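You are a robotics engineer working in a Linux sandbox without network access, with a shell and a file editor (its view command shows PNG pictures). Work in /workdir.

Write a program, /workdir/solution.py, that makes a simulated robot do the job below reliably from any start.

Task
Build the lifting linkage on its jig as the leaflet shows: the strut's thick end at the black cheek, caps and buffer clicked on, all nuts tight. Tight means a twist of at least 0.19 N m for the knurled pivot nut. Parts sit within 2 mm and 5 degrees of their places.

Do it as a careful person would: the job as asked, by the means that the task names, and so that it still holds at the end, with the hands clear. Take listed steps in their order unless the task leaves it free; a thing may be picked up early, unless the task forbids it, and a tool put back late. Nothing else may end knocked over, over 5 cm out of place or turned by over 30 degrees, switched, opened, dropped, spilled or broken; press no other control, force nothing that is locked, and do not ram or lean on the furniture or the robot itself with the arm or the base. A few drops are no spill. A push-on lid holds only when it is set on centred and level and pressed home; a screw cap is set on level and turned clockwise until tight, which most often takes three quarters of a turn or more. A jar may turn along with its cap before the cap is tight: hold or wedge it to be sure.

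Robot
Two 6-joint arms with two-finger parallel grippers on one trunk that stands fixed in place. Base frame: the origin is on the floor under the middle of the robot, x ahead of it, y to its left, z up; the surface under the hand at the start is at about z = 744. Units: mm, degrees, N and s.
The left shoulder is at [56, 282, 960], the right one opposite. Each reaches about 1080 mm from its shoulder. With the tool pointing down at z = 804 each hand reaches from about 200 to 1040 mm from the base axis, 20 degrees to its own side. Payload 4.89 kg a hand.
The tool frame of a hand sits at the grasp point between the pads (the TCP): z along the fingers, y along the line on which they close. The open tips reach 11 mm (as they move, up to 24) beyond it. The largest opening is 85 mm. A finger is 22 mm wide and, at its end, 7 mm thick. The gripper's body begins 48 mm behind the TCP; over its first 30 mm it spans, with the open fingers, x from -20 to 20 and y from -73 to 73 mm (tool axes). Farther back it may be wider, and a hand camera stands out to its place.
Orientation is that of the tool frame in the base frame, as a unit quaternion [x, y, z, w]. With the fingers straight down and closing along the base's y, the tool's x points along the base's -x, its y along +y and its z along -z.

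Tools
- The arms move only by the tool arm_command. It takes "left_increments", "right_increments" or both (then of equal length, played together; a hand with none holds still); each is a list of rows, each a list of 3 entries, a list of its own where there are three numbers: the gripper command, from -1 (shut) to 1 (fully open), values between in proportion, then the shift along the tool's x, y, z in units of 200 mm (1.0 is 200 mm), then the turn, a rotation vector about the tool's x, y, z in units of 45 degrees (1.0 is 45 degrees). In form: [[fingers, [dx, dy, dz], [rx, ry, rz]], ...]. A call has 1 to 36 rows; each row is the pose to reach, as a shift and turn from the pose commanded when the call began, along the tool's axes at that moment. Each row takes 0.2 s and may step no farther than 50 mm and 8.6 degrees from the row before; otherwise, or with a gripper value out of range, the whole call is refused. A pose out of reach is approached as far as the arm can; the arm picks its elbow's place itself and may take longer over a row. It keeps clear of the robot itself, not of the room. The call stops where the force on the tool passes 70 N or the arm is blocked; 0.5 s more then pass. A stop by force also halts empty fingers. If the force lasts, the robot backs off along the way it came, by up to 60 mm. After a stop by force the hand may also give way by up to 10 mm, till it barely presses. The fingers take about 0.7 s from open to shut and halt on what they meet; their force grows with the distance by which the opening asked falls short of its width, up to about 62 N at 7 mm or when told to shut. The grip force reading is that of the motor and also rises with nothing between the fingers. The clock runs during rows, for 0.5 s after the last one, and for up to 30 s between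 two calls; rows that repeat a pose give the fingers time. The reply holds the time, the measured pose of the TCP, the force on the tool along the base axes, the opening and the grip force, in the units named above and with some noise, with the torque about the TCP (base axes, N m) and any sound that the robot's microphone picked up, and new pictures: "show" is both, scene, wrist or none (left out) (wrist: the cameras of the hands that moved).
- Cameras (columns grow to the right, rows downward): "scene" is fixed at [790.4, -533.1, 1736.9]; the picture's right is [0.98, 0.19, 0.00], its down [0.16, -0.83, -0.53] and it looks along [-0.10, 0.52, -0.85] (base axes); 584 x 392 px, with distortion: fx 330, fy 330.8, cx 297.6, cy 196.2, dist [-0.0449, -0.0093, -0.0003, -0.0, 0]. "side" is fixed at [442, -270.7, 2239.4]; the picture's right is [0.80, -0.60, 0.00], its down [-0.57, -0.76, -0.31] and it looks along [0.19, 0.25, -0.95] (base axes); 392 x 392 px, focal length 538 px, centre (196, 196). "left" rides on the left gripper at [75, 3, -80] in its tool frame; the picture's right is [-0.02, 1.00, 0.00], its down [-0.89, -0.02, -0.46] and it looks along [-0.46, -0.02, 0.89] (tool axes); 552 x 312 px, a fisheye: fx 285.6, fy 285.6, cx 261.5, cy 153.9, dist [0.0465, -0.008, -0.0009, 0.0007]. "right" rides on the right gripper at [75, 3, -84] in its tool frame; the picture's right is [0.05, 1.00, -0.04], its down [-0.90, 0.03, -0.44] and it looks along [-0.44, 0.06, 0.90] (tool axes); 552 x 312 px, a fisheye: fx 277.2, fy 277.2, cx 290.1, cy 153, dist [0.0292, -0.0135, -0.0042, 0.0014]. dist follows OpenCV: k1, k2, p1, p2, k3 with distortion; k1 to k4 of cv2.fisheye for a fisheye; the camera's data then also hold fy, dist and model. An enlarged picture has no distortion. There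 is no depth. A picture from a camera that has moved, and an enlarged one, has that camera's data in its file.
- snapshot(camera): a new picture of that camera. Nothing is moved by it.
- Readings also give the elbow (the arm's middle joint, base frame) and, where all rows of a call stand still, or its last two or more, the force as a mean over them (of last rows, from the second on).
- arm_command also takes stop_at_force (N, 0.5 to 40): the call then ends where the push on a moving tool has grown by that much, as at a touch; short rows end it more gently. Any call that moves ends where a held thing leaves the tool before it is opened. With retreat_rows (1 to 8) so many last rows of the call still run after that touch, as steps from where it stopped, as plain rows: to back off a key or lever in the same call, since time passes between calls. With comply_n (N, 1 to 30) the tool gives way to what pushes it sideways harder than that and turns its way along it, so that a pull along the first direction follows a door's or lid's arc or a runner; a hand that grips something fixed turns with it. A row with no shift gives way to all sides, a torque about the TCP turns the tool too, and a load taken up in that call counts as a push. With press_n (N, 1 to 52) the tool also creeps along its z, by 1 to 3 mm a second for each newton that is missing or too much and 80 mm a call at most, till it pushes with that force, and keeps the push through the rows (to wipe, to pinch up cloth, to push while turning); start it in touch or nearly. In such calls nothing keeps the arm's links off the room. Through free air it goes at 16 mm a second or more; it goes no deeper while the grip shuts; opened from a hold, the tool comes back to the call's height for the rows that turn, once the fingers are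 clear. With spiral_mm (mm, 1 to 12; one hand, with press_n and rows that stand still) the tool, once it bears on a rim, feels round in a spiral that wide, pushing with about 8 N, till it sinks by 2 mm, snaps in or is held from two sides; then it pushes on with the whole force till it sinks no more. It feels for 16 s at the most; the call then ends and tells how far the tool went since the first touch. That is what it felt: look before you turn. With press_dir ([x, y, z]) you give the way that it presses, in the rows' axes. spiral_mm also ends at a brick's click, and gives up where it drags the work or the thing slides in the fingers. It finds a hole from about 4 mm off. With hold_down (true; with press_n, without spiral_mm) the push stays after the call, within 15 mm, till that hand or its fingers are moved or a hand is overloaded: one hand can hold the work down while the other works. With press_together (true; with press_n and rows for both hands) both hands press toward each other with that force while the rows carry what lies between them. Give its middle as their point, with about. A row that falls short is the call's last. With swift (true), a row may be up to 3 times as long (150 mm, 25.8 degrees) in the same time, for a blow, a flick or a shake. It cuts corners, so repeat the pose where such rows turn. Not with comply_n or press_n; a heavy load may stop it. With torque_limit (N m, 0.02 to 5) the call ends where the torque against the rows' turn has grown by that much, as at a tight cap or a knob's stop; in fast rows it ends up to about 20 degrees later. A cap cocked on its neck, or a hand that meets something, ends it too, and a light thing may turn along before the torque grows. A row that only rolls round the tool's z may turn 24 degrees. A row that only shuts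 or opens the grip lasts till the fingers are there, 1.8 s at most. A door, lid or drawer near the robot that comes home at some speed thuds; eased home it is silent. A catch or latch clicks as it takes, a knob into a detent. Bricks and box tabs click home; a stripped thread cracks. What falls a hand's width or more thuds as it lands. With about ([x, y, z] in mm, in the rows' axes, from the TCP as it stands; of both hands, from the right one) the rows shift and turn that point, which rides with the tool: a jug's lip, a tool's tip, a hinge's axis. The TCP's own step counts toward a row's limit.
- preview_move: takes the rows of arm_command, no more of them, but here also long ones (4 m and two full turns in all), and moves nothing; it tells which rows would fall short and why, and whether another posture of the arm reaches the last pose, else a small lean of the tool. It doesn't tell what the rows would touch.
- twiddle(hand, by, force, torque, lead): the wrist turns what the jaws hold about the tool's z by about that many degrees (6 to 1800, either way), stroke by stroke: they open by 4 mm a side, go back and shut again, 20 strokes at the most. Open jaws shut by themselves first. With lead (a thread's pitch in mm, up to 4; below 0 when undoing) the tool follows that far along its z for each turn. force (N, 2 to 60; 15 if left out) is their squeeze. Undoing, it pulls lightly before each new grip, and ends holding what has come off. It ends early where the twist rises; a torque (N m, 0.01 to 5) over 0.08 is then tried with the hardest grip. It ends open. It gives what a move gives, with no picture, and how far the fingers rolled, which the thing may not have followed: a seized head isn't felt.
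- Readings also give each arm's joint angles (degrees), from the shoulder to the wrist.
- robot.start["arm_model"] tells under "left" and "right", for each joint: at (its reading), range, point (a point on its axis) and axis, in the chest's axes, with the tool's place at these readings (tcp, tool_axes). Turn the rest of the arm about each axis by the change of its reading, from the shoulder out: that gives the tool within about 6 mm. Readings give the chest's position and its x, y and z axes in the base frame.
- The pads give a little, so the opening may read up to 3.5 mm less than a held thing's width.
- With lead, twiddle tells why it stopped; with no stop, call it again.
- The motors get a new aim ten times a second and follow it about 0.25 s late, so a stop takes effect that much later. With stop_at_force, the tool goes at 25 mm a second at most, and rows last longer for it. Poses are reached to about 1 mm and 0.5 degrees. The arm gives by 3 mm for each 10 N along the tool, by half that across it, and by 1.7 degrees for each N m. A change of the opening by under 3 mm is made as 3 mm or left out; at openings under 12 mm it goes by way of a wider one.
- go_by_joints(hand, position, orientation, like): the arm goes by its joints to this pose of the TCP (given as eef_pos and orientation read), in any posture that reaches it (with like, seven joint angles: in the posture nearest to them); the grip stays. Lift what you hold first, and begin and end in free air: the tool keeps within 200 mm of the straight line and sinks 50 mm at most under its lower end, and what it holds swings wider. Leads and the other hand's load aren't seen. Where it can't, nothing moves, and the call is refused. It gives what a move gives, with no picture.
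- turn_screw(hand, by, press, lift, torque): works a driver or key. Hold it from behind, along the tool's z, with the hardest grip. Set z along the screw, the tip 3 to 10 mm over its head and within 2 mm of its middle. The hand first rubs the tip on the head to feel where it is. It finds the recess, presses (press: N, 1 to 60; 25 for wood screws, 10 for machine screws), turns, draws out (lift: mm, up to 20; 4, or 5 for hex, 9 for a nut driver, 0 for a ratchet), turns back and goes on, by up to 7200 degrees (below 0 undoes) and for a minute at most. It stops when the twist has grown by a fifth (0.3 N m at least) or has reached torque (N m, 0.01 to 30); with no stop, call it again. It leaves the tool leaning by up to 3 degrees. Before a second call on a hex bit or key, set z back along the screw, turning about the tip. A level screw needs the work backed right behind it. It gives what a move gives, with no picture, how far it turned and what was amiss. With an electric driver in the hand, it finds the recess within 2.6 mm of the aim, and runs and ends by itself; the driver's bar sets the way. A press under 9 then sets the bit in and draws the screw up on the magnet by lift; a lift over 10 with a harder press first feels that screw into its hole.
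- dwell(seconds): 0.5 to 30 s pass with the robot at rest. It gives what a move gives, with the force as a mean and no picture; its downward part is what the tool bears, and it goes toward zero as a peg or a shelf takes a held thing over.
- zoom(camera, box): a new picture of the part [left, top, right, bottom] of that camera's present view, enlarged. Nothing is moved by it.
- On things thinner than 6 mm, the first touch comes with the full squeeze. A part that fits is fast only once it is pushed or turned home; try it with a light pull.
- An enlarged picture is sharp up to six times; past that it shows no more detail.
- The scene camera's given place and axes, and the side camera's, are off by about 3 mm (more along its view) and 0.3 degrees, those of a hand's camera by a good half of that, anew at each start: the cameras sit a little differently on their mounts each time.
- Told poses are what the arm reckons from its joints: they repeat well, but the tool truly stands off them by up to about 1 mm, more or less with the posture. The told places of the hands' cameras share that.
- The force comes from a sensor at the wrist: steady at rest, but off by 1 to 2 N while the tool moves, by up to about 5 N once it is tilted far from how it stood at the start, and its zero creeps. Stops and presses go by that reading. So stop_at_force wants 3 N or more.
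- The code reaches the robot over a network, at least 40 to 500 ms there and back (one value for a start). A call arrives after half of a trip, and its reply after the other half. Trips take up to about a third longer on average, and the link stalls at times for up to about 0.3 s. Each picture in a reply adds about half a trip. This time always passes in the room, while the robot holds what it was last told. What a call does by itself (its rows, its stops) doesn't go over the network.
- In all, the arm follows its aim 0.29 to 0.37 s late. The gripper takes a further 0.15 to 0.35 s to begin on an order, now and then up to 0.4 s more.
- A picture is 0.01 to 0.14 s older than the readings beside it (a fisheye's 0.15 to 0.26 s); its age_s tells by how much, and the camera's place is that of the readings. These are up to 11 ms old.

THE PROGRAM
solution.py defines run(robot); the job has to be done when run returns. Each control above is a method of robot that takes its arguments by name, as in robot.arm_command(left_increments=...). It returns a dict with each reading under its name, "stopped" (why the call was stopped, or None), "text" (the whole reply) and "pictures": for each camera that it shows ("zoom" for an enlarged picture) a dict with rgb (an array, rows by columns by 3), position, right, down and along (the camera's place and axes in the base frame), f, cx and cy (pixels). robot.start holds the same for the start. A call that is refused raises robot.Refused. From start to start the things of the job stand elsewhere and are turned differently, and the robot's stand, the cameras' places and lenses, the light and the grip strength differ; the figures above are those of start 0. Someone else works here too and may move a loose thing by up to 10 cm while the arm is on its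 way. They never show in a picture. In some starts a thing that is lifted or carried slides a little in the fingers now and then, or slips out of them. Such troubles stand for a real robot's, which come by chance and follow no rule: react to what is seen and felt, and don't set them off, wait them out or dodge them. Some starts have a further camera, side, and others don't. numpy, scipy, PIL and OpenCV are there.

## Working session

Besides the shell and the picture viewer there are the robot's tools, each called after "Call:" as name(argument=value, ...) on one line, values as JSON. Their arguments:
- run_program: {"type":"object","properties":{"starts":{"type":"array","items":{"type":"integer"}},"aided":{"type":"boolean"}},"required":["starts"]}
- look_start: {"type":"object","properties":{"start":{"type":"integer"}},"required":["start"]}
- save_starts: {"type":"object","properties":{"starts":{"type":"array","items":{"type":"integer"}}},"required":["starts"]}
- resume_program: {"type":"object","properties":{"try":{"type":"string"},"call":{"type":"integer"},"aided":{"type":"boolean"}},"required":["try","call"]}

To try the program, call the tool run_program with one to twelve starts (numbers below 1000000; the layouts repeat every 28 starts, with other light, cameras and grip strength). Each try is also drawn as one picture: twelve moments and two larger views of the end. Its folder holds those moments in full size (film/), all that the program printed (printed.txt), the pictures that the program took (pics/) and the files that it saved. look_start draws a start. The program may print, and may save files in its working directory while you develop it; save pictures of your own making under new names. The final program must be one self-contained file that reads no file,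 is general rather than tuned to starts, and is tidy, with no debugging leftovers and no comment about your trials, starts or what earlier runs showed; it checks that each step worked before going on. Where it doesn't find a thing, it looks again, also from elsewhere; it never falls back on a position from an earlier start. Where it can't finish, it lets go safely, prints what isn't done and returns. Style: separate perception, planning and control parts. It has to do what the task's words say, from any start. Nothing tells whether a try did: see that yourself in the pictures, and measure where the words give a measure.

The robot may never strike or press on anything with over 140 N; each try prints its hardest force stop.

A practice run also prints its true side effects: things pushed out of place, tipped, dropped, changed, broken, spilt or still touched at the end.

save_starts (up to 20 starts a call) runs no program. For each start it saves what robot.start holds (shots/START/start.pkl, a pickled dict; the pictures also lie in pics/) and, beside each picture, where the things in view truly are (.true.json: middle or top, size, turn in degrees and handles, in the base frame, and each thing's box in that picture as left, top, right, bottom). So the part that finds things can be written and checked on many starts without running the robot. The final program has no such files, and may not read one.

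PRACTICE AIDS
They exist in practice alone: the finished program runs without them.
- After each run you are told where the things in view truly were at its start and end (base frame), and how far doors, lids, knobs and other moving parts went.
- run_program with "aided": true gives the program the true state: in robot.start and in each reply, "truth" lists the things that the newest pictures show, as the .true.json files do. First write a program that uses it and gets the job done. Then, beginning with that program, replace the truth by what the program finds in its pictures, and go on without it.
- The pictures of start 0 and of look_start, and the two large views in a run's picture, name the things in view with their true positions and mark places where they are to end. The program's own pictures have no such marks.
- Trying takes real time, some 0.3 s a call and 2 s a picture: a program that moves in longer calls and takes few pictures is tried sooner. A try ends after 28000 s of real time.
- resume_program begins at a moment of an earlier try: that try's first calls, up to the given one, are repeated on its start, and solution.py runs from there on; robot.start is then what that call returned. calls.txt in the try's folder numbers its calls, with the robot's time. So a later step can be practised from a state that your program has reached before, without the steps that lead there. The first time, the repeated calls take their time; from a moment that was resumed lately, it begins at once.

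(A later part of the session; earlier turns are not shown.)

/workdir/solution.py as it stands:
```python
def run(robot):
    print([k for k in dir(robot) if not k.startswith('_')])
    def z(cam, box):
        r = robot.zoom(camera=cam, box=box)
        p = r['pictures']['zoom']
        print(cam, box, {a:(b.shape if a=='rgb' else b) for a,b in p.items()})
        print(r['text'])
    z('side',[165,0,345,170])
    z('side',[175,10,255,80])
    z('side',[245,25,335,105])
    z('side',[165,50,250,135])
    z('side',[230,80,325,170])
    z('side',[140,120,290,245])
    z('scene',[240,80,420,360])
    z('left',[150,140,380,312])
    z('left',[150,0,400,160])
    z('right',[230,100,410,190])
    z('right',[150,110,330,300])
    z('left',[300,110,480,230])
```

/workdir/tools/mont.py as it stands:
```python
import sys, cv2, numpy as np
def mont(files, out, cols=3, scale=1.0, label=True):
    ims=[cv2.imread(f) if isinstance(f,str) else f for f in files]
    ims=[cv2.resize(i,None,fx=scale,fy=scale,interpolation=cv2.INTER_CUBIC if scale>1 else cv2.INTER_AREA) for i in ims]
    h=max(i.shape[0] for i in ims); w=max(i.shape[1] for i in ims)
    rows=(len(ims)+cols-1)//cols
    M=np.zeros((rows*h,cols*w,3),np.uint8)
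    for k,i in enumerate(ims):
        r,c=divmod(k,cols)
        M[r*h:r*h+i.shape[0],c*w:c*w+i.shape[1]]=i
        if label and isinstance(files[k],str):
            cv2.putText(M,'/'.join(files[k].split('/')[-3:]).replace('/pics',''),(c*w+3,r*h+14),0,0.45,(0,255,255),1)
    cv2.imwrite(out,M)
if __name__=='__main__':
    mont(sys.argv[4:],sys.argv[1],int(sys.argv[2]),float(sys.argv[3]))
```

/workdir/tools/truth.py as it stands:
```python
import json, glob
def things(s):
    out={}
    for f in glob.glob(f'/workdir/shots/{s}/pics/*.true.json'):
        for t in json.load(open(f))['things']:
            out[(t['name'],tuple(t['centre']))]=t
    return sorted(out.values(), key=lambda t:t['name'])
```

```bash
cd /workdir; mkdir -p dev; cat > dev/base.py <<'EOF'
import numpy as np, cv2, time
from scipy.spatial.transform import Rotation as Rot
DOWN = Rot.from_quat([0,1,0,0])
def down(yaw=0., tilt=0.):
    return Rot.from_euler('z',yaw,degrees=True)*DOWN*Rot.from_euler('y',tilt,degrees=True)
def project(p, P):
    P=np.atleast_2d(P)-p['position']
    x=P@p['right']; y=P@p['down']; z=P@p['along']
    if p.get('model')=='fisheye':
        r=np.hypot(x,y); th=np.arctan2(r,z); k=p['dist']
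        td=th*(1+k[0]*th**2+k[1]*th**4+k[2]*th**6+k[3]*th**8)
        a=x/np.maximum(r,1e-9)*td; b=y/np.maximum(r,1e-9)*td
    else:
        a=x/z;b=y/z
        if p.get('model')=='radial':
            k=p['dist']; r2=a*a+b*b; g=1+k[0]*r2+k[1]*r2*r2; a=a*g; b=b*g
    return np.c_[p['cx']+p['f']*a, p['cy']+p.get('fy',p['f'])*b]
class Arm:
    def __init__(s, robot, n):
        s.r=robot; s.n=n; s.g=1.0; s.upd(robot.start)
        s.cp=s.p.copy(); s.cR=s.R
        c=robot.start['pictures'][n]; s.c0=c
        s.cpos=s.R.inv().apply(c['position']-s.p); s.cax=s.R.inv().apply(np.array([c['right'],c['down'],c['along']]))
    def upd(s, r):
        s.last=r; s.p=np.array(r[s.n+'_eef_pos'],float); s.R=Rot.from_quat(r[s.n+'_orientation']); s.F=np.array(r[s.n+'_contact_force']); s.open=r[s.n+'_opening']
    def cam(s):
        c=dict(s.c0); c['position']=s.p+s.R.apply(s.cpos); c['right'],c['down'],c['along']=s.R.apply(s.cax); return c
    def move(s,p,R=None,g=None,step=45,hold=0,**kw):
        R=s.cR if R is None else R
        if g is not None: s.g=g
        d=s.cR.inv().apply(np.array(p,float)-s.cp); w=np.degrees((s.cR.inv()*R).as_rotvec())
        n=int(max(1,np.ceil(np.linalg.norm(d)/step),np.ceil(np.linalg.norm(w)/8.)))
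        rows=[[s.g,list(d*k/n/200),list(w*k/n/45)] for k in range(1,n+1)]
        rows+=[rows[-1]]*hold
        t=time.time()
        r=s.r.arm_command(**{s.n+'_increments':rows},**kw); s.upd(r)
        s.cp=np.array(p,float); s.cR=R
        print(s.n,'move',np.round(p,1),'err',np.round(s.p-s.cp,2),np.round(np.degrees((s.R*R.inv()).as_rotvec()),2),'F',s.F,'open',s.open,r[s.n+'_gripper_force'],'t',r['time'],'stop',r['stopped'],'real',round(time.time()-t,1),'rows',len(rows))
        return r
    def zoom(s,P,half):
        c=s.cam(); u=project(c,P)[0]; d=np.linalg.norm(np.array(P)-c['position']); h=max(46,half/d*c['f'])
        box=[u[0]-h,u[1]-h,u[0]+h,u[1]+h]
        box=[max(0,box[0]),max(0,box[1]),min(552,box[2]),min(312,box[3])]
        t=time.time()
        try:
            r=s.r.zoom(camera=s.n,box=[int(b) for b in box])
        except s.r.Refused as e:
            print('refused',box,e); return
        print('zoom',np.round(box),r['text'][:12],'real',round(time.time()-t,1))
        return r['pictures']['zoom']
    def view(s,P,dist,yaw,tilt,half):
        R=down(yaw,tilt)
        p=np.array(P)-R.apply(s.cax[2])*dist-R.apply(s.cpos)
        s.move(p,R,hold=2)
        return s.zoom(P,half)
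EOF
cat dev/base.py > solution.py; cat >> solution.py <<'EOF'
def run(robot):
    import os
    print(os.getcwd(), os.cpu_count())
    L=Arm(robot,'left'); R=Arm(robot,'right')
    R.move([540,-350,1080])
    # pinned head cheek
    P=[765,397,770]
    for yaw,tilt in ((0,27),(0,-20),(-60,-20),(60,-20)):
        L.view(P,260,yaw,tilt,70)
    print(L.last['text'])
    # jig pockets
    for P in ([775,270,755],[835,0,755]):
        for yaw,tilt in ((0,27),(0,-10),(-60,-10)):
            L.view(P,260,yaw,tilt,90)
    # bar end
    P=[548+140*np.cos(np.radians(110)),291+140*np.sin(np.radians(110)),755]
    for yaw,tilt in ((0,27),(20,-25)):
        L.view(P,220,yaw,tilt,35)
    for P in ([690,500,750],[541,578,749],[509,207,757]):
        for yaw,tilt in ((0,27),(0,-25)):
            L.view(P,230,yaw,tilt,25)
    for yaw,tilt in ((0,27),(60,-25)):
        L.view([770,573,761],260,yaw,tilt,70)
    L.move([540,400,1080],down())
    P=[965,-79,770]
    for yaw,tilt in ((0,27),(0,-20),(-60,-20),(60,-20),(112,-25)):
        R.view(P,260,yaw,tilt,70)
    a=np.radians(-75); u=np.array([np.cos(a),np.sin(a),0])
    for k in (-1,1):
        P=np.array([633,-73,764])+k*115*u
        for yaw,tilt in ((15,27),(15,-25)):
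            R.view(P,230,yaw,tilt,35)
    R.view([633,-73,764],260,15,27,150)
    for yaw,tilt in ((0,27),(0,-25)):
        R.view([712,35,755],230,yaw,tilt,35)
EOF
```

```text
(no output)
```

Call:
run_program(starts=[0])

```text
start 0: the program ran to its end; ended at 97 s after 66 calls; force stops 1, the hardest at 103 N; side effects: none; picture: runs/004_start0/film.png
truly, at the start (base frame, mm): pinned column cheek middle [965.0, -79.0, 773.0], turned -68.0 degrees; outer column cheek middle [770.0, 573.0, 761.0], turned -110.0 degrees; flanged bush middle [800.0, -298.0, 757.0], turned -162.0 degrees; flanged bush middle [509.0, 207.0, 757.0], turned 39.0 degrees; pinned head cheek middle [765.0, 397.0, 773.0], turned -106.0 degrees; outer head cheek middle [867.0, -256.0, 761.0], turned -124.0 degrees; flanged bush middle [812.0, -110.0, 757.0], turned 148.0 degrees; flanged bush middle [638.0, -281.0, 757.0], turned 179.0 degrees; gas strut middle [633.0, -73.0, 764.0], turned -75.0 degrees; linkage bar middle [548.0, 291.0, 755.0], turned -70.0 degrees; linkage bar middle [647.0, 260.0, 755.0], turned -73.0 degrees; eye cap middle [541.0, 578.0, 749.0], turned 20.0 degrees; knurled pivot nut middle [690.0, 500.0, 750.0], turned 56.0 degrees; knurled pivot nut middle [684.0, -72.0, 750.0], turned 57.0 degrees; eye cap middle [830.0, -170.0, 749.0], turned -177.0 degrees; knurled pivot nut middle [700.0, -332.0, 750.0], turned 117.0 degrees
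truly, at the end (base frame, mm): pinned column cheek middle [965.0, -79.0, 773.0], turned -68.0 degrees; outer column cheek middle [734.0, 622.0, 755.0], turned -107.0 degrees; flanged bush middle [800.0, -298.0, 757.0], turned -162.0 degrees; flanged bush middle [509.0, 207.0, 757.0], turned 39.0 degrees; pinned head cheek middle [765.0, 397.0, 773.0], turned -106.0 degrees; outer head cheek middle [867.0, -256.0, 761.0], turned -124.0 degrees; flanged bush middle [812.0, -110.0, 757.0], turned 148.0 degrees; flanged bush middle [638.0, -281.0, 757.0], turned 179.0 degrees; gas strut middle [633.0, -73.0, 764.0], turned -75.0 degrees; linkage bar middle [548.0, 291.0, 755.0], turned -70.0 degrees; linkage bar middle [647.0, 260.0, 755.0], turned -73.0 degrees; eye cap middle [541.0, 578.0, 749.0], turned 20.0 degrees; knurled pivot nut middle [690.0, 500.0, 750.0], turned 56.0 degrees; knurled pivot nut middle [684.0, -72.0, 750.0], turned 57.0 degrees; eye cap middle [830.0, -170.0, 749.0], turned -177.0 degrees; knurled pivot nut middle [700.0, -332.0, 750.0], turned 117.0 degrees
80] err [  10.8  376.7 -229.4] [ -5.26 -34.95 -16.72] F [ 0.3  0.7 -2.5] open 85.3 0.0 t 60.8 stop None real 1.4 rows 9
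right move [998.1 -99.5 920.3] err [-166.11  -90.32   56.83] [ 0.25 -9.75  0.06] F [ 0.  -0.4 -0.6] open 85.3 0.0 t 63.7 stop None real 1.7 rows 15
zoom [300. 203. 404. 306.] 4.23 times;  real 0.7
right move [877.7 -99.5 896.7] err [-160.68  -90.82   36.9 ] [  0.25 -10.02  -0.07] F [-1.   0.   2.2] open 85.3 0.1 t 66.5 stop None real 1.3 rows 8
zoom [297. 130. 389. 222.] 5.63 times;  real 0.8
right move [903.6 -13.6 896.7] err [-160.51  -90.29   40.6 ] [-0.07 -9.8   0.  ] F [-1.1 -1.   1.3] open 85.3 0.1 t 69.4 stop None real 1.4 rows 10
zoom [363.  49. 473. 158.] 3.69 times;  real 0.6
right move [ 939.1 -164.9  896.7] err [-161.27  -90.74   46.8 ] [ 0.13 -9.89 -0.01] F [0.3 0.8 1.3] open 85.3 0.1 t 73.8 stop None real 2.0 rows 17
zoom [193. 134. 285. 226.] 5.56 times;  real 0.8
right move [1020.7 -162.2  888.6] err [-161.21  -90.28   60.8 ] [ 0.07 -9.67  0.09] F [0.7 0.4 0.6] open 85.3 0.0 t 76.6 stop None real 1.3 rows 9
zoom [112.  66. 218. 173.] 3.92 times;  real 0.6
right move [639.7  28.6 884.3] err [-154.58  -90.29   -4.13] [  0.2  -10.03   0.11] F [ 0.4 -0.9 -0.3] open 85.3 0.0 t 80.8 stop None real 2.0 rows 16
zoom [292. 261. 384. 312.] 5.15 times;  real 0.8
right move [5.359e+02 8.000e-01 8.639e+02] err [-149.33  -89.89  -21.19] [-0.16 -9.77  0.04] F [-1.1  0.1  2.7] open 85.3 0.2 t 83.6 stop None real 1.2 rows 9
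zoom [276. 171. 368. 263.] 5.49 times;  real 0.6
right move [ 699.2 -193.6  884.3] err [-155.61  -90.83    6.47] [ 0.16 -9.94 -0.02] F [ 0.2 -0.1 -0.3] open 85.3 0.0 t 86.4 stop None real 1.3 rows 9
zoom [290. 255. 382. 312.] 5.16 times;  real 0.8
right move [ 595.5 -221.4  863.9] err [-149.36  -89.63  -10.99] [-0.04 -8.77 -0.04] F [-1.1  0.3  2.8] open 85.3 0.0 t 89.2 stop None real 1.3 rows 9
zoom [275. 167. 367. 259.] 5.54 times;  real 0.6
right move [670.3 -84.2 914.3] err [-157.48  -88.99   -0.17] [-0.31 -8.93  0.06] F [-0.1 -1.1 -1.3] open 85.3 0.1 t 91.9 stop None real 1.3 rows 9
zoom [203. 163. 463. 312.] 1.70 times;  real 0.8
right move [744.7  16.4 875.3] err [-152.25  -89.8    11.97] [-0.19 -8.81 -0.31] F [-0.3 -0.9 -0.9] open 85.3 0.0 t 93.9 stop None real 0.9 rows 5
zoom [326. 234. 418. 312.] 4.70 times;  real 0.6
right move [637.3  16.4 854.9] err [-147.04  -90.1    -4.49] [-0.17 -8.83 -0.27] F [-0.4  0.3  2.3] open 85.3 0.1 t 96.7 stop None real 1.3 rows 9
zoom [307. 154. 399. 246.] 5.43 times;  real 0.6
```

```bash
cd /workdir; ls runs; cat runs/*4_start0/printed.txt | cut -c1-220
```

```text
003_start0
004_start0
/workdir/runs/004_start0 2
right move [ 540 -350 1080] err [-0.3 -0.4  0.1] [0.23 0.   0.  ] F [-0.4  0.   0.7] open 85.3 0.0 t 1.8 stop None real 1.0 rows 5
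left move [791.4 397.  924.1] err [-0.29  0.1  -0.39] [-0.14  0.07 -0.08] F [1.2 0.1 1.9] open 85.3 0.0 t 4.4 stop None real 1.3 rows 9
zoom [185.  77. 339. 231.] 3.43 times;  real 0.8
left move [670.3 397.  894.4] err [-0.1 -0.2  0.2] [-0.07  0.08 -0.25] F [ 0.3 -0.7 -0.7] open 85.3 0.0 t 7.0 stop None real 1.2 rows 8
zoom [186.  77. 339. 231.] 3.43 times;  real 0.8
left move [717.6 479.  894.4] err [-0.35  0.09 -0.3 ] [-0.02  0.17 -0.24] F [-0.1 -0.4 -0.8] open 85.3 0.0 t 9.9 stop None real 1.4 rows 10
zoom [186.  78. 339. 231.] 3.43 times;  real 0.7
left move [717.7 315.  894.4] err [-0.25 -0.19  0.2 ] [-0.02 -0.09 -0.17] F [-0.2  0.6 -0.7] open 85.3 0.0 t 14.3 stop None real 1.8 rows 17
zoom [185.  77. 339. 231.] 3.46 times;  real 0.7
time: 14.3
left_eef_pos: [717.4, 314.8, 894.6]
left_orientation: [-0.491, 0.853, 0.086, 0.151]
left_contact_force: [-0.2, 0.6, -0.7]
left_mean force: [-0.26, 0.5, -0.63]
left_wrist_torque: [-0.04, -0.03, -0.04]
left_opening: 85.3
left_gripper_force: 0.0
left_joint angles: [4.0, 29.1, 0.0, 96.0, 134.2, 107.9, 62.4]
left_elbow: [265.9, 399.1, 1331.0]
right_eef_pos: [539.8, -350.0, 1080.2]
right_orientation: [0.0, 1.0, 0.0, 0.0]
right_contact_force: [0.0, -0.2, 0.6]
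right_mean force: [-0.09, -0.13, 0.35]
right_wrist_torque: [0.03, 0.0, 0.0]
right_opening: 85.3
right_gripper_force: 0.1
right_joint angles: [-7.7, -2.8, 0.0, 102.0, 99.1, 90.0, -7.7]
right_elbow: [40.1, -410.0, 1384.2]
left joints allow a turn about the tool's z of: [230.0, -110.0]
chest position: [-0.2, -0.1, 959.9]
chest axes: [[1.0, 0.0, 0.0], [0.0, 1.0, 0.0], [0.0, 0.0, 1.0]]
left move [801.4 270.  909.1] err [-0.19 -0.2  -0.09] [ 0.14 -0.04  0.08] F [1.1 0.6 1.3] open 85.3 0.1 t 17.7 stop None real 1.6 rows 12
zoom [162.  55. 360. 253.] 2.59 times;  real 0.8
left move [703.3 270.  893.9] err [-0.44 -0.6   0.65] [-0.12 -0.21  0.1 ] F [ 0.3  0.4 -0.3] open 85.3 0.0 t 20.1 stop None real 1.1 rows 7
zoom [164.  55. 361. 252.] 2.61 times;  real 0.8
left move [739.2 332.1 893.9] err [ 0.23 -0.16 -0.05] [ 0.03 -0.08  0.03] F [ 0.1  0.2 -0.3] open 85.3 0.1 t 23.1 stop None real 1.3 rows 10
zoom [162.  55. 360. 253.] 2.59 times;  real 0.7
left move [861.4  -0.  909.1] err [-37.09  96.6   -4.89] [ -5.46  -9.92 -16.82] F [1.  0.  1.6] open 85.3 0.1 t 25.7 stop None real 1.2 rows 11
zoom [ 89. 101. 272. 285.] 2.50 times;  real 0.8
left move [763.3  -0.  893.9] err [-28.64 123.4  -22.25] [ -5.81  -9.97 -16.81] F [ 0.5 -0.1 -0.8] open 85.3 0.2 t 28.2 stop None real 1.1 rows 7
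zoom [100.  93. 271. 265.] 2.78 times;  real 0.7
left move [799.2  62.1 893.9] err [-12.47 109.74 -20.35] [ -5.54 -10.04 -16.93] F [ 0.3  0.1 -0.6] open 85.3 0.1 t 31.2 stop None real 1.3 rows 10
zoom [177. 132. 335. 291.] 3.16 times;  real 0.8
left move [527.  421.9 869.1] err [113.53 166.37 -96.  ] [ -5.6  -10.03 -16.91] F [ 0.6 -0.8  1.5] open 85.3 0.1 t 34.9 stop None real 1.7 rows 13
zoom [  0.  24.  11. 116.] 3.88 times;  real 0.8
left move [431.4 396.9 846.4] err [125.83 195.53 -88.4 ] [ -1.74 -11.78 -18.41] F [33.9  7.1 49.3] open 84.8 0.1 t 37.6 stop None real 1.4 rows 9
refused [0, np.float64(81.84788405284755), np.float64(-52.86105974099909), np.float64(191.6496931423142)] -52 is not a number from 0 to 552
left move [716.7 499.5 874.1] err [125.47 109.37 -66.3 ] [ -5.8  -10.04 -16.74] F [1.  0.1 1.2] open 85.3 0.1 t 40.3 stop None real 1.3 rows 9
zoom [ 4.  0. 96. 66.] 2.72 times;  real 0.6
left move [608.7 499.5 847.5] err [136.43 136.87 -78.37] [ -6.43 -10.39 -16.77] F [ 2.2  0.9 12.4] open 85.5 0.1 t 43.1 stop None real 1.7 rows 9
zoom [  0. 104.  35. 196.] 4.42 times;  real 0.9
left move [567.7 577.5 873.1] err [157.67 147.37 -99.4 ] [ -5.77 -10.17 -16.62] F [ 0.8 -0.5  0.9] open 85.3 0.1 t 45.9 stop None real 1.9 rows 9
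zoom [ 0.  0. 26. 48.] 5.86 times;  real 0.6
left move [459.7 577.5 846.5] err [179.23 174.57 -90.47] [ -2.99 -12.49 -18.5 ] F [34.2 -8.5 57.4] open 87.6 5.3 t 48.7 stop None real 1.4 rows 9
refused [0, np.float64(121.37484103010314), np.float64(-48.80813343683644), np.float64(213.37484103010314)] -48 is not a number from 0 to 552
left move [535.7 206.5 881.1] err [  83.57  478.07 -121.3 ] [ -7.59 -52.18 -16.31] F [-0.2  1.2 -0.7] open 85.3 0.0 t 50.2 stop stopped in row 4 (left hand): the held thing left the tool; the commanded pose is now the me
refused [0, np.float64(155.81214704757622), np.float64(-78.11180348959459), np.float64(247.81214704757622)] -78 is not a number from 0 to 552
left move [427.7 206.5 854.5] err [188.83 485.07 -94.67] [ -2.59 -16.58 -17.12] F [-0.5  0.3  1.9] open 85.5 1.2 t 51.7 stop stopped in row 4 (left hand): the force on the tool passed its limit at 103 N (the readings are
refused [0, np.float64(145.9209739977352), np.float64(-73.83379820418565), np.float64(237.9209739977352)] -73 is not a number from 0 to 552
left move [796.4 573.  915.1] err [ 96.91 279.7  -52.09] [ -5.29 -34.74 -16.52] F [ 0.5 -0.3 -0.4] open 85.3 0.0 t 54.7 stop None real 1.6 rows 14
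zoom [  0.  42.   6. 155.] 3.43 times;  real 0.8
left move [717.4 481.9 876.7] err [107.99 295.99 -91.07] [ -5.16 -34.39 -16.84] F [-0.2  0.5 -2.9] open 85.3 0.0 t 58.1 stop None real 1.6 rows 12
refused [0, 0, np.float64(-0.6857456245311369), np.float64(-94.89551504296784)] -94 is not a number from 0 to 312
left move [ 540  400 1080] err [  10.8  376.7 -229.4] [ -5.26 -34.95 -16.72] F [ 0.3  0.7 -2.5] open 85.3 0.0 t 60.8 stop None real 1.4 rows 9
right move [998.1 -99.5 920.3] err [-166.11  -90.32   56.83] [ 0.25 -9.75  0.06] F [ 0.  -0.4 -0.6] open 85.3 0.0 t 63.7 stop None real 1.7 rows 15
zoom [300. 203. 404. 306.] 4.23 times;  real 0.7
right move [877.7 -99.5 896.7] err [-160.68  -90.82   36.9 ] [  0.25 -10.02  -0.07] F [-1.   0.   2.2] open 85.3 0.1 t 66.5 stop None real 1.3 rows 8
zoom [297. 130. 389. 222.] 5.63 times;  real 0.8
right move [903.6 -13.6 896.7] err [-160.51  -90.29   40.6 ] [-0.07 -9.8   0.  ] F [-1.1 -1.   1.3] open 85.3 0.1 t 69.4 stop None real 1.4 rows 10
zoom [363.  49. 473. 158.] 3.69 times;  real 0.6
right move [ 939.1 -164.9  896.7] err [-161.27  -90.74   46.8 ] [ 0.13 -9.89 -0.01] F [0.3 0.8 1.3] open 85.3 0.1 t 73.8 stop None real 2.0 rows 17
zoom [193. 134. 285. 226.] 5.56 times;  real 0.8
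right move [1020.7 -162.2  888.6] err [-161.21  -90.28   60.8 ] [ 0.07 -9.67  0.09] F [0.7 0.4 0.6] open 85.3 0.0 t 76.6 stop None real 1.3 rows 9
zoom [112.  66. 218. 173.] 3.92 times;  real 0.6
right move [639.7  28.6 884.3] err [-154.58  -90.29   -4.13] [  0.2  -10.03   0.11] F [ 0.4 -0.9 -0.3] open 85.3 0.0 t 80.8 stop None real 2.0 rows 16
zoom [292. 261. 384. 312.] 5.15 times;  real 0.8
right move [5.359e+02 8.000e-01 8.639e+02] err [-149.33  -89.89  -21.19] [-0.16 -9.77  0.04] F [-1.1  0.1  2.7] open 85.3 0.2 t 83.6 stop None real 1.2 rows 9
zoom [276. 171. 368. 263.] 5.49 times;  real 0.6
right move [ 699.2 -193.6  884.3] err [-155.61  -90.83    6.47] [ 0.16 -9.94 -0.02] F [ 0.2 -0.1 -0.3] open 85.3 0.0 t 86.4 stop None real 1.3 rows 9
zoom [290. 255. 382. 312.] 5.16 times;  real 0.8
right move [ 595.5 -221.4  863.9] err [-149.36  -89.63  -10.99] [-0.04 -8.77 -0.04] F [-1.1  0.3  2.8] open 85.3 0.0 t 89.2 stop None real 1.3 rows 9
zoom [275. 167. 367. 259.] 5.54 times;  real 0.6
right move [670.3 -84.2 914.3] err [-157.48  -88.99   -0.17] [-0.31 -8.93  0.06] F [-0.1 -1.1 -1.3] open 85.3 0.1 t 91.9 stop None real 1.3 rows 9
zoom [203. 163. 463. 312.] 1.70 times;  real 0.8
right move [744.7  16.4 875.3] err [-152.25  -89.8    11.97] [-0.19 -8.81 -0.31] F [-0.3 -0.9 -0.9] open 85.3 0.0 t 93.9 stop None real 0.9 rows 5
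zoom [326. 234. 418. 312.] 4.70 times;  real 0.6
right move [637.3  16.4 854.9] err [-147.04  -90.1    -4.49] [-0.17 -8.83 -0.27] F [-0.4  0.3  2.3] open 85.3 0.1 t 96.7 stop None real 1.3 rows 9
zoom [307. 154. 399. 246.] 5.43 times;  real 0.6
```

```bash
cd /workdir; P=runs/004_start0/pics; ls $P | grep png | head -40 | tr '\n' ' '; python3 tools/mont.py view/a.png 3 1.0 $(ls $P/*zoom.png | head -9)
python3 - <<'EOF'
import sys; sys.path.insert(0,'tools')
from truth import things
import numpy as np
for s in range(20):
    T=things(s)
    o=[]
    for t in T:
        c=np.array(t['centre'][:2]); dl=np.linalg.norm(c-[60,420]); dr=np.linalg.norm(c-[60,-420])
        if min(dl,dr)>850:
            b=[60,420] if dl<dr else [60,-420]
            o.append((t['name'],t['centre'],int(min(dl,dr)),'long-vs-radial',int((t['yaw']+90-np.degrees(np.arctan2(*(c-b)[::-1]))+90)%180-90)))
    print(s,o)
EOF
```

```text
000_left.png 000_right.png 000_scene.png 000_side.png 003_zoom.png 006_zoom.png 008_zoom.png 011_zoom.png 013_zoom.png 016_zoom.png 018_zoom.png 021_zoom.png 023_zoom.png 026_zoom.png 028_zoom.png 032_zoom.png 035_zoom.png 037_zoom.png 044_zoom.png 049_zoom.png 052_zoom.png 054_zoom.png 057_zoom.png 059_zoom.png 062_zoom.png 064_zoom.png 067_zoom.png 069_zoom.png 072_zoom.png 074_zoom.png 076_zoom.png 0 [('pinned column cheek', [965.0, -79.0, 773.0], 967, 'long-vs-radial', 1)]
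1 []
2 []
3 [('knurled pivot nut', [927.0, 376.0, 744.0], 868, 'long-vs-radial', -37)]
4 [('pinned column cheek', [922.0, 187.0, 770.0], 892, 'long-vs-radial', -2)]
5 []
6 [('outer column cheek', [935.0, 239.0, 762.0], 893, 'long-vs-radial', -62), ('pinned column cheek', [890.0, 132.0, 775.0], 878, 'long-vs-radial', 16)]
7 [('knurled pivot nut', [924.0, 431.0, 751.0], 864, 'long-vs-radial', 57), ('outer column cheek', [923.0, 311.0, 761.0], 869, 'long-vs-radial', -46), ('pinned column cheek', [911.0, -341.0, 773.0], 854, 'long-vs-radial', -10), ('pinned head cheek', [919.0, 190.0, 773.0], 889, 'long-vs-radial', -1)]
8 []
9 []
10 [('eye cap', [809.0, -10.0, 752.0], 853, 'long-vs-radial', 63), ('outer column cheek', [971.0, -199.0, 763.0], 937, 'long-vs-radial', -47), ('pinned column cheek', [907.0, -43.0, 776.0], 927, 'long-vs-radial', -8)]
11 [('flanged bush', [984.0, -70.0, 756.0], 988, 'long-vs-radial', -46), ('outer head cheek', [936.0, -262.0, 759.0], 890, 'long-vs-radial', -25)]
12 []
13 [('outer column cheek', [888.0, 184.0, 754.0], 860, 'long-vs-radial', -4)]
14 [('outer head cheek', [882.0, -185.0, 750.0], 854, 'long-vs-radial', -21), ('pinned column cheek', [977.0, -45.0, 763.0], 990, 'long-vs-radial', -1)]
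15 [('knurled pivot nut', [905.0, 151.0, 749.0], 886, 'long-vs-radial', 25), ('pinned column cheek', [830.0, 11.0, 771.0], 871, 'long-vs-radial', 26)]
16 [('outer column cheek', [914.0, -419.0, 749.0], 854, 'long-vs-radial', 60), ('pinned head cheek', [970.0, -282.0, 762.0], 920, 'long-vs-radial', -42)]
17 []
18 [('outer column cheek', [865.0, 141.0, 760.0], 851, 'long-vs-radial', -6), ('pinned head cheek', [899.0, 42.0, 772.0], 920, 'long-vs-radial', 49)]
19 []
```

View /workdir/view/a.png

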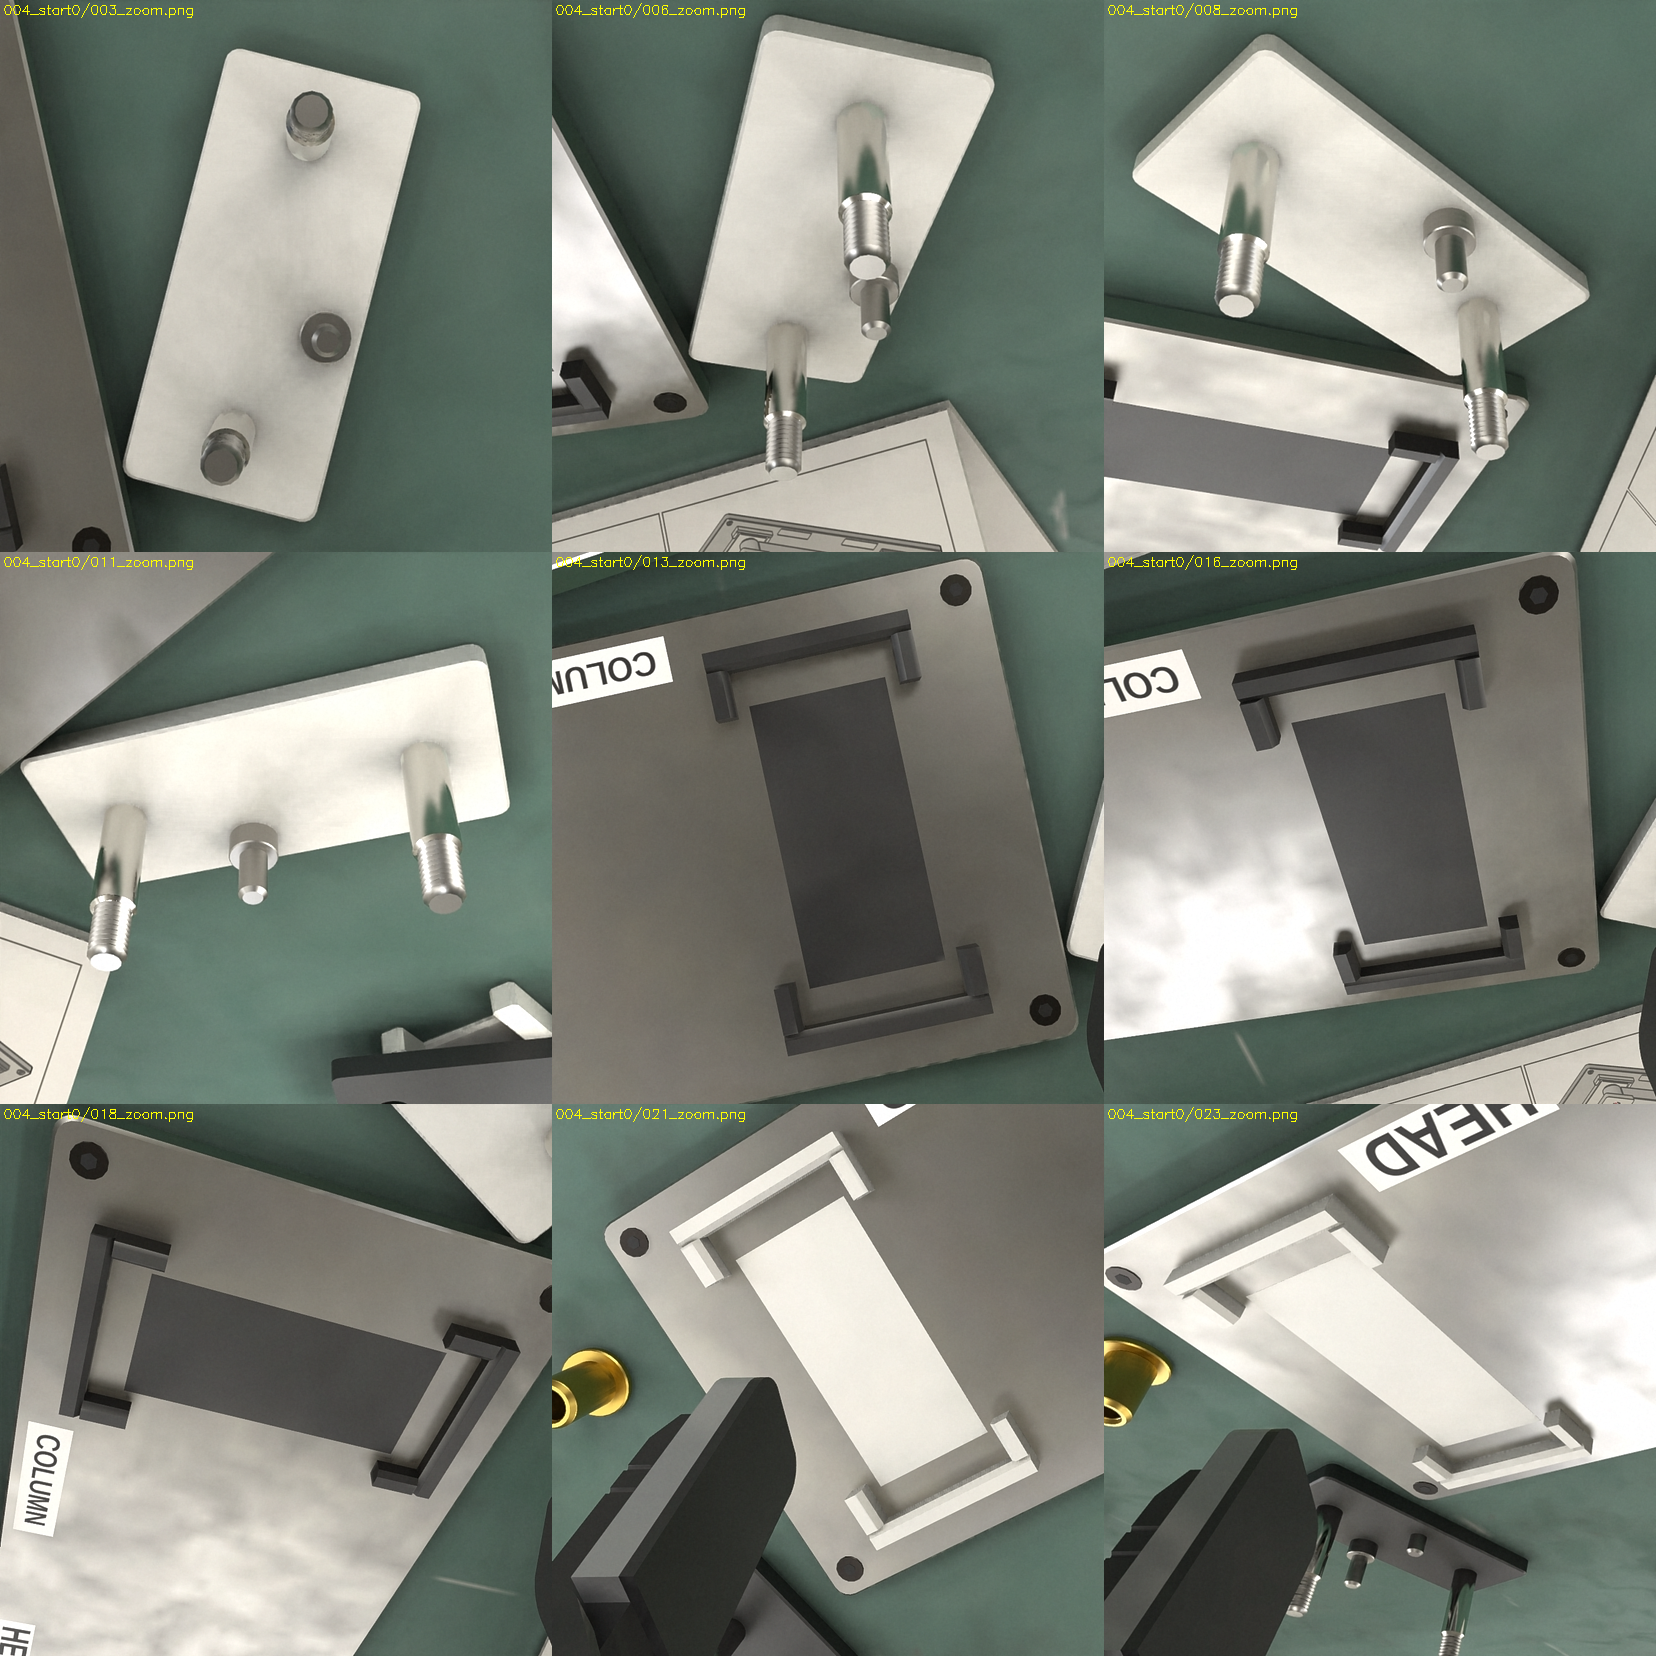

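Call:
save_starts(starts=[28,29,30,31,32,33,34,35,36,37,38,39,40,41,42,43,44,45,46,47])

```text
shots/28: start.pkl, pics/000_scene.true.json, pics/000_right.true.json, pics/000_left.true.json, pics/000_side.true.json
shots/29: start.pkl, pics/000_scene.true.json, pics/000_right.true.json, pics/000_left.true.json, pics/000_side.true.json
shots/30: start.pkl, pics/000_scene.true.json, pics/000_right.true.json, pics/000_left.true.json, pics/000_side.true.json
shots/31: start.pkl, pics/000_scene.true.json, pics/000_right.true.json, pics/000_left.true.json, pics/000_side.true.json
shots/32: start.pkl, pics/000_scene.true.json, pics/000_right.true.json, pics/000_left.true.json, pics/000_side.true.json
shots/33: start.pkl, pics/000_scene.true.json, pics/000_right.true.json, pics/000_left.true.json, pics/000_side.true.json
shots/34: start.pkl, pics/000_scene.true.json, pics/000_right.true.json, pics/000_left.true.json, pics/000_side.true.json
shots/35: start.pkl, pics/000_scene.true.json, pics/000_right.true.json, pics/000_left.true.json, pics/000_side.true.json
shots/36: start.pkl, pics/000_scene.true.json, pics/000_right.true.json, pics/000_left.true.json, pics/000_side.true.json
shots/37: start.pkl, pics/000_scene.true.json, pics/000_right.true.json, pics/000_left.true.json, pics/000_side.true.json
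shots/38: start.pkl, pics/000_scene.true.json, pics/000_right.true.json, pics/000_left.true.json, pics/000_side.true.json
shots/39: start.pkl, pics/000_scene.true.json, pics/000_right.true.json, pics/000_left.true.json, pics/000_side.true.json
shots/40: start.pkl, pics/000_scene.true.json, pics/000_right.true.json, pics/000_left.true.json, pics/000_side.true.json
shots/41: start.pkl, pics/000_scene.true.json, pics/000_right.true.json, pics/000_left.true.json, pics/000_side.true.json
shots/42: start.pkl, pics/000_scene.true.json, pics/000_right.true.json, pics/000_left.true.json, pics/000_side.true.json
shots/43: start.pkl, pics/000_scene.true.json, pics/000_right.true.json, pics/000_left.true.json, pics/000_side.true.json
shots/44: start.pkl, pics/000_scene.true.json, pics/000_right.true.json, pics/000_left.true.json, pics/000_side.true.json
shots/45: start.pkl, pics/000_scene.true.json, pics/000_right.true.json, pics/000_left.true.json, pics/000_side.true.json
shots/46: start.pkl, pics/000_scene.true.json, pics/000_right.true.json, pics/000_left.true.json, pics/000_side.true.json
shots/47: start.pkl, pics/000_scene.true.json, pics/000_right.true.json, pics/000_left.true.json, pics/000_side.true.json
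```

```bash
cd /workdir; python3 - <<'EOF'
import sys; sys.path.insert(0,'tools')
from truth import things
import numpy as np, os
from collections import defaultdict
sz=defaultdict(set)
for s in (0,28,1,29):
    print(s,[(t['name'][:9],t['centre'][:2],t['yaw']) for t in things(s)])
for s in range(28,48):
    T=things(s)
    for t in T: sz[t['name']].add(tuple(t['size']))
    print(s,len(T),os.path.exists(f'shots/{s}/pics/000_side.png'),[ (t['centre'],t['yaw'],t['tilt'],t['foot_top_z']) for t in T if t['name']=='gas strut'], [(t['name'],t['tilt']) for t in T if t['tilt'] and t['name']!='gas strut'], min(t['foot_top_z'][0] for t in T))
    o=[]
    for t in T:
        c=np.array(t['centre'][:2]); dl=np.linalg.norm(c-[60,420]); dr=np.linalg.norm(c-[60,-420])
        if min(dl,dr)>900:
            b=[60,420] if dl<dr else [60,-420]
            o.append((t['name'],t['centre'],int(min(dl,dr)),'long-vs-radial',int((t['yaw']+90-np.degrees(np.arctan2(*(c-b)[::-1]))+90)%180-90)))
    if o: print('      ',o)
print(sz)
EOF
python3 tools/mont.py view/b.png 5 1.0 $(for i in $(seq 28 47); do ls shots/$i/pics/000_side.png 2>/dev/null; done)
```

```text
0 [('eye cap', [541.0, 578.0], 20.0), ('eye cap', [830.0, -170.0], -177.0), ('flanged b', [800.0, -298.0], -162.0), ('flanged b', [509.0, 207.0], 39.0), ('flanged b', [812.0, -110.0], 148.0), ('flanged b', [638.0, -281.0], 179.0), ('gas strut', [633.0, -73.0], -75.0), ('knurled p', [690.0, 500.0], 56.0), ('knurled p', [684.0, -72.0], 57.0), ('knurled p', [700.0, -332.0], 117.0), ('linkage b', [548.0, 291.0], -70.0), ('linkage b', [647.0, 260.0], -73.0), ('outer col', [770.0, 573.0], -110.0), ('outer hea', [867.0, -256.0], -124.0), ('pinned co', [965.0, -79.0], -68.0), ('pinned he', [765.0, 397.0], -106.0)]
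28 [('eye cap', [541.0, 578.0], 20.0), ('eye cap', [830.0, -170.0], -177.0), ('flanged b', [800.0, -298.0], -162.0), ('flanged b', [509.0, 207.0], 39.0), ('flanged b', [812.0, -110.0], 148.0), ('flanged b', [638.0, -281.0], 179.0), ('gas strut', [633.0, -73.0], -75.0), ('knurled p', [690.0, 500.0], 56.0), ('knurled p', [684.0, -72.0], 57.0), ('knurled p', [700.0, -332.0], 117.0), ('linkage b', [548.0, 291.0], -70.0), ('linkage b', [647.0, 260.0], -73.0), ('outer col', [770.0, 573.0], -110.0), ('outer hea', [867.0, -256.0], -124.0), ('pinned co', [965.0, -79.0], -68.0), ('pinned he', [765.0, 397.0], -106.0)]
1 [('eye cap', [619.0, -123.0], -89.0), ('eye cap', [694.0, -252.0], 117.0), ('flanged b', [515.0, 6.0], 33.0), ('flanged b', [613.0, 14.0], 164.0), ('flanged b', [491.0, -134.0], 153.0), ('flanged b', [722.0, -341.0], -104.0), ('gas strut', [584.0, -171.0], -74.0), ('knurled p', [435.0, 486.0], -74.0), ('knurled p', [499.0, 507.0], -75.0), ('knurled p', [560.0, -391.0], 135.0), ('linkage b', [430.0, 262.0], -80.0), ('linkage b', [530.0, 223.0], -87.0), ('outer col', [856.0, -232.0], 149.0), ('outer hea', [649.0, 448.0], 82.0), ('pinned co', [714.0, 351.0], -91.0), ('pinned he', [824.0, -162.0], -66.0)]
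29 [('eye cap', [619.0, -123.0], -89.0), ('eye cap', [694.0, -252.0], 117.0), ('flanged b', [515.0, 6.0], 33.0), ('flanged b', [613.0, 14.0], 164.0), ('flanged b', [491.0, -134.0], 153.0), ('flanged b', [722.0, -341.0], -104.0), ('gas strut', [584.0, -171.0], -74.0), ('knurled p', [435.0, 486.0], -74.0), ('knurled p', [499.0, 507.0], -75.0), ('knurled p', [560.0, -391.0], 135.0), ('linkage b', [430.0, 262.0], -80.0), ('linkage b', [530.0, 223.0], -87.0), ('outer col', [856.0, -232.0], 149.0), ('outer hea', [649.0, 448.0], 82.0), ('pinned co', [714.0, 351.0], -91.0), ('pinned he', [824.0, -162.0], -66.0)]
28 16 True [([633.0, -73.0, 764.0], -75.0, 0, [755.0, 774.0])] [] 744.0
       [('pinned column cheek', [965.0, -79.0, 773.0], 967, 'long-vs-radial', 1)]
29 16 True [([584.0, -171.0, 755.0], -74.0, 0, [745.0, 764.0])] [] 735.0
30 16 True [([494.0, -136.0, 764.0], -91.0, 0, [754.0, 773.0])] [] 744.0
31 16 True [([581.0, -215.0, 758.0], -102.0, 0, [749.0, 768.0])] [] 738.0
32 16 True [([474.0, -195.0, 762.0], -106.0, 0, [752.0, 771.0])] [] 742.0
33 16 True [([503.0, -264.0, 752.0], -86.0, 97, [742.0, 763.0])] [] 742.0
34 16 True [([583.0, -306.0, 767.0], -117.0, 0, [757.0, 776.0])] [] 747.0
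35 16 True [([646.0, -229.0, 765.0], -95.0, 0, [755.0, 774.0])] [] 745.0
36 16 True [([598.0, -223.0, 748.0], -32.0, 12, [731.0, 765.0])] [] 731.0
37 16 True [([594.0, -240.0, 756.0], -94.0, 0, [747.0, 766.0])] [] 736.0
38 16 True [([624.0, 5.0, 762.0], -156.0, 0, [752.0, 772.0])] [] 748.0
       [('outer column cheek', [970.0, -200.0, 763.0], 936, 'long-vs-radial', -47), ('pinned column cheek', [907.0, -43.0, 776.0], 927, 'long-vs-radial', -8)]
39 16 True [([603.0, -131.0, 763.0], -74.0, 0, [754.0, 773.0])] [] 743.0
       [('flanged bush', [984.0, -70.0, 756.0], 988, 'long-vs-radial', -46)]
40 16 True [([439.0, -223.0, 753.0], -87.0, 25, [735.0, 771.0])] [] 735.0
41 16 True [([473.0, -252.0, 747.0], 75.0, 11, [736.0, 758.0])] [] 736.0
42 16 True [([603.0, -55.0, 754.0], -95.0, 0, [745.0, 764.0])] [] 734.0
       [('pinned column cheek', [977.0, -44.0, 763.0], 991, 'long-vs-radial', -1)]
43 16 True [([552.0, -356.0, 763.0], -94.0, 0, [753.0, 772.0])] [] 743.0
44 16 True [([652.0, -195.0, 754.0], -88.0, 0, [744.0, 763.0])] [] 734.0
       [('pinned head cheek', [970.0, -282.0, 762.0], 920, 'long-vs-radial', -42)]
45 16 True [([528.0, -276.0, 760.0], -100.0, 4, [750.0, 771.0])] [] 746.0
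46 16 True [([624.0, -357.0, 764.0], -103.0, 0, [755.0, 774.0])] [] 744.0
       [('pinned head cheek', [899.0, 42.0, 772.0], 920, 'long-vs-radial', 49)]
47 16 True [([483.0, -262.0, 761.0], -95.0, 0, [751.0, 770.0])] [] 741.0
defaultdict(<class 'set'>, {'eye cap': {(16.0, 16.0, 10.0)}, 'flanged bush': {(28.0, 28.0, 26.0)}, 'gas strut': {(263.0, 19.0, 19.0)}, 'knurled pivot nut': {(28.0, 28.0, 12.0)}, 'linkage bar': {(313.0, 33.0, 22.0)}, 'outer column cheek': {(56.0, 124.0, 8.0)}, 'outer head cheek': {(56.0, 124.0, 8.0)}, 'pinned column cheek': {(56.0, 124.0, 56.0)}, 'pinned head cheek': {(56.0, 124.0, 56.0)}})
```

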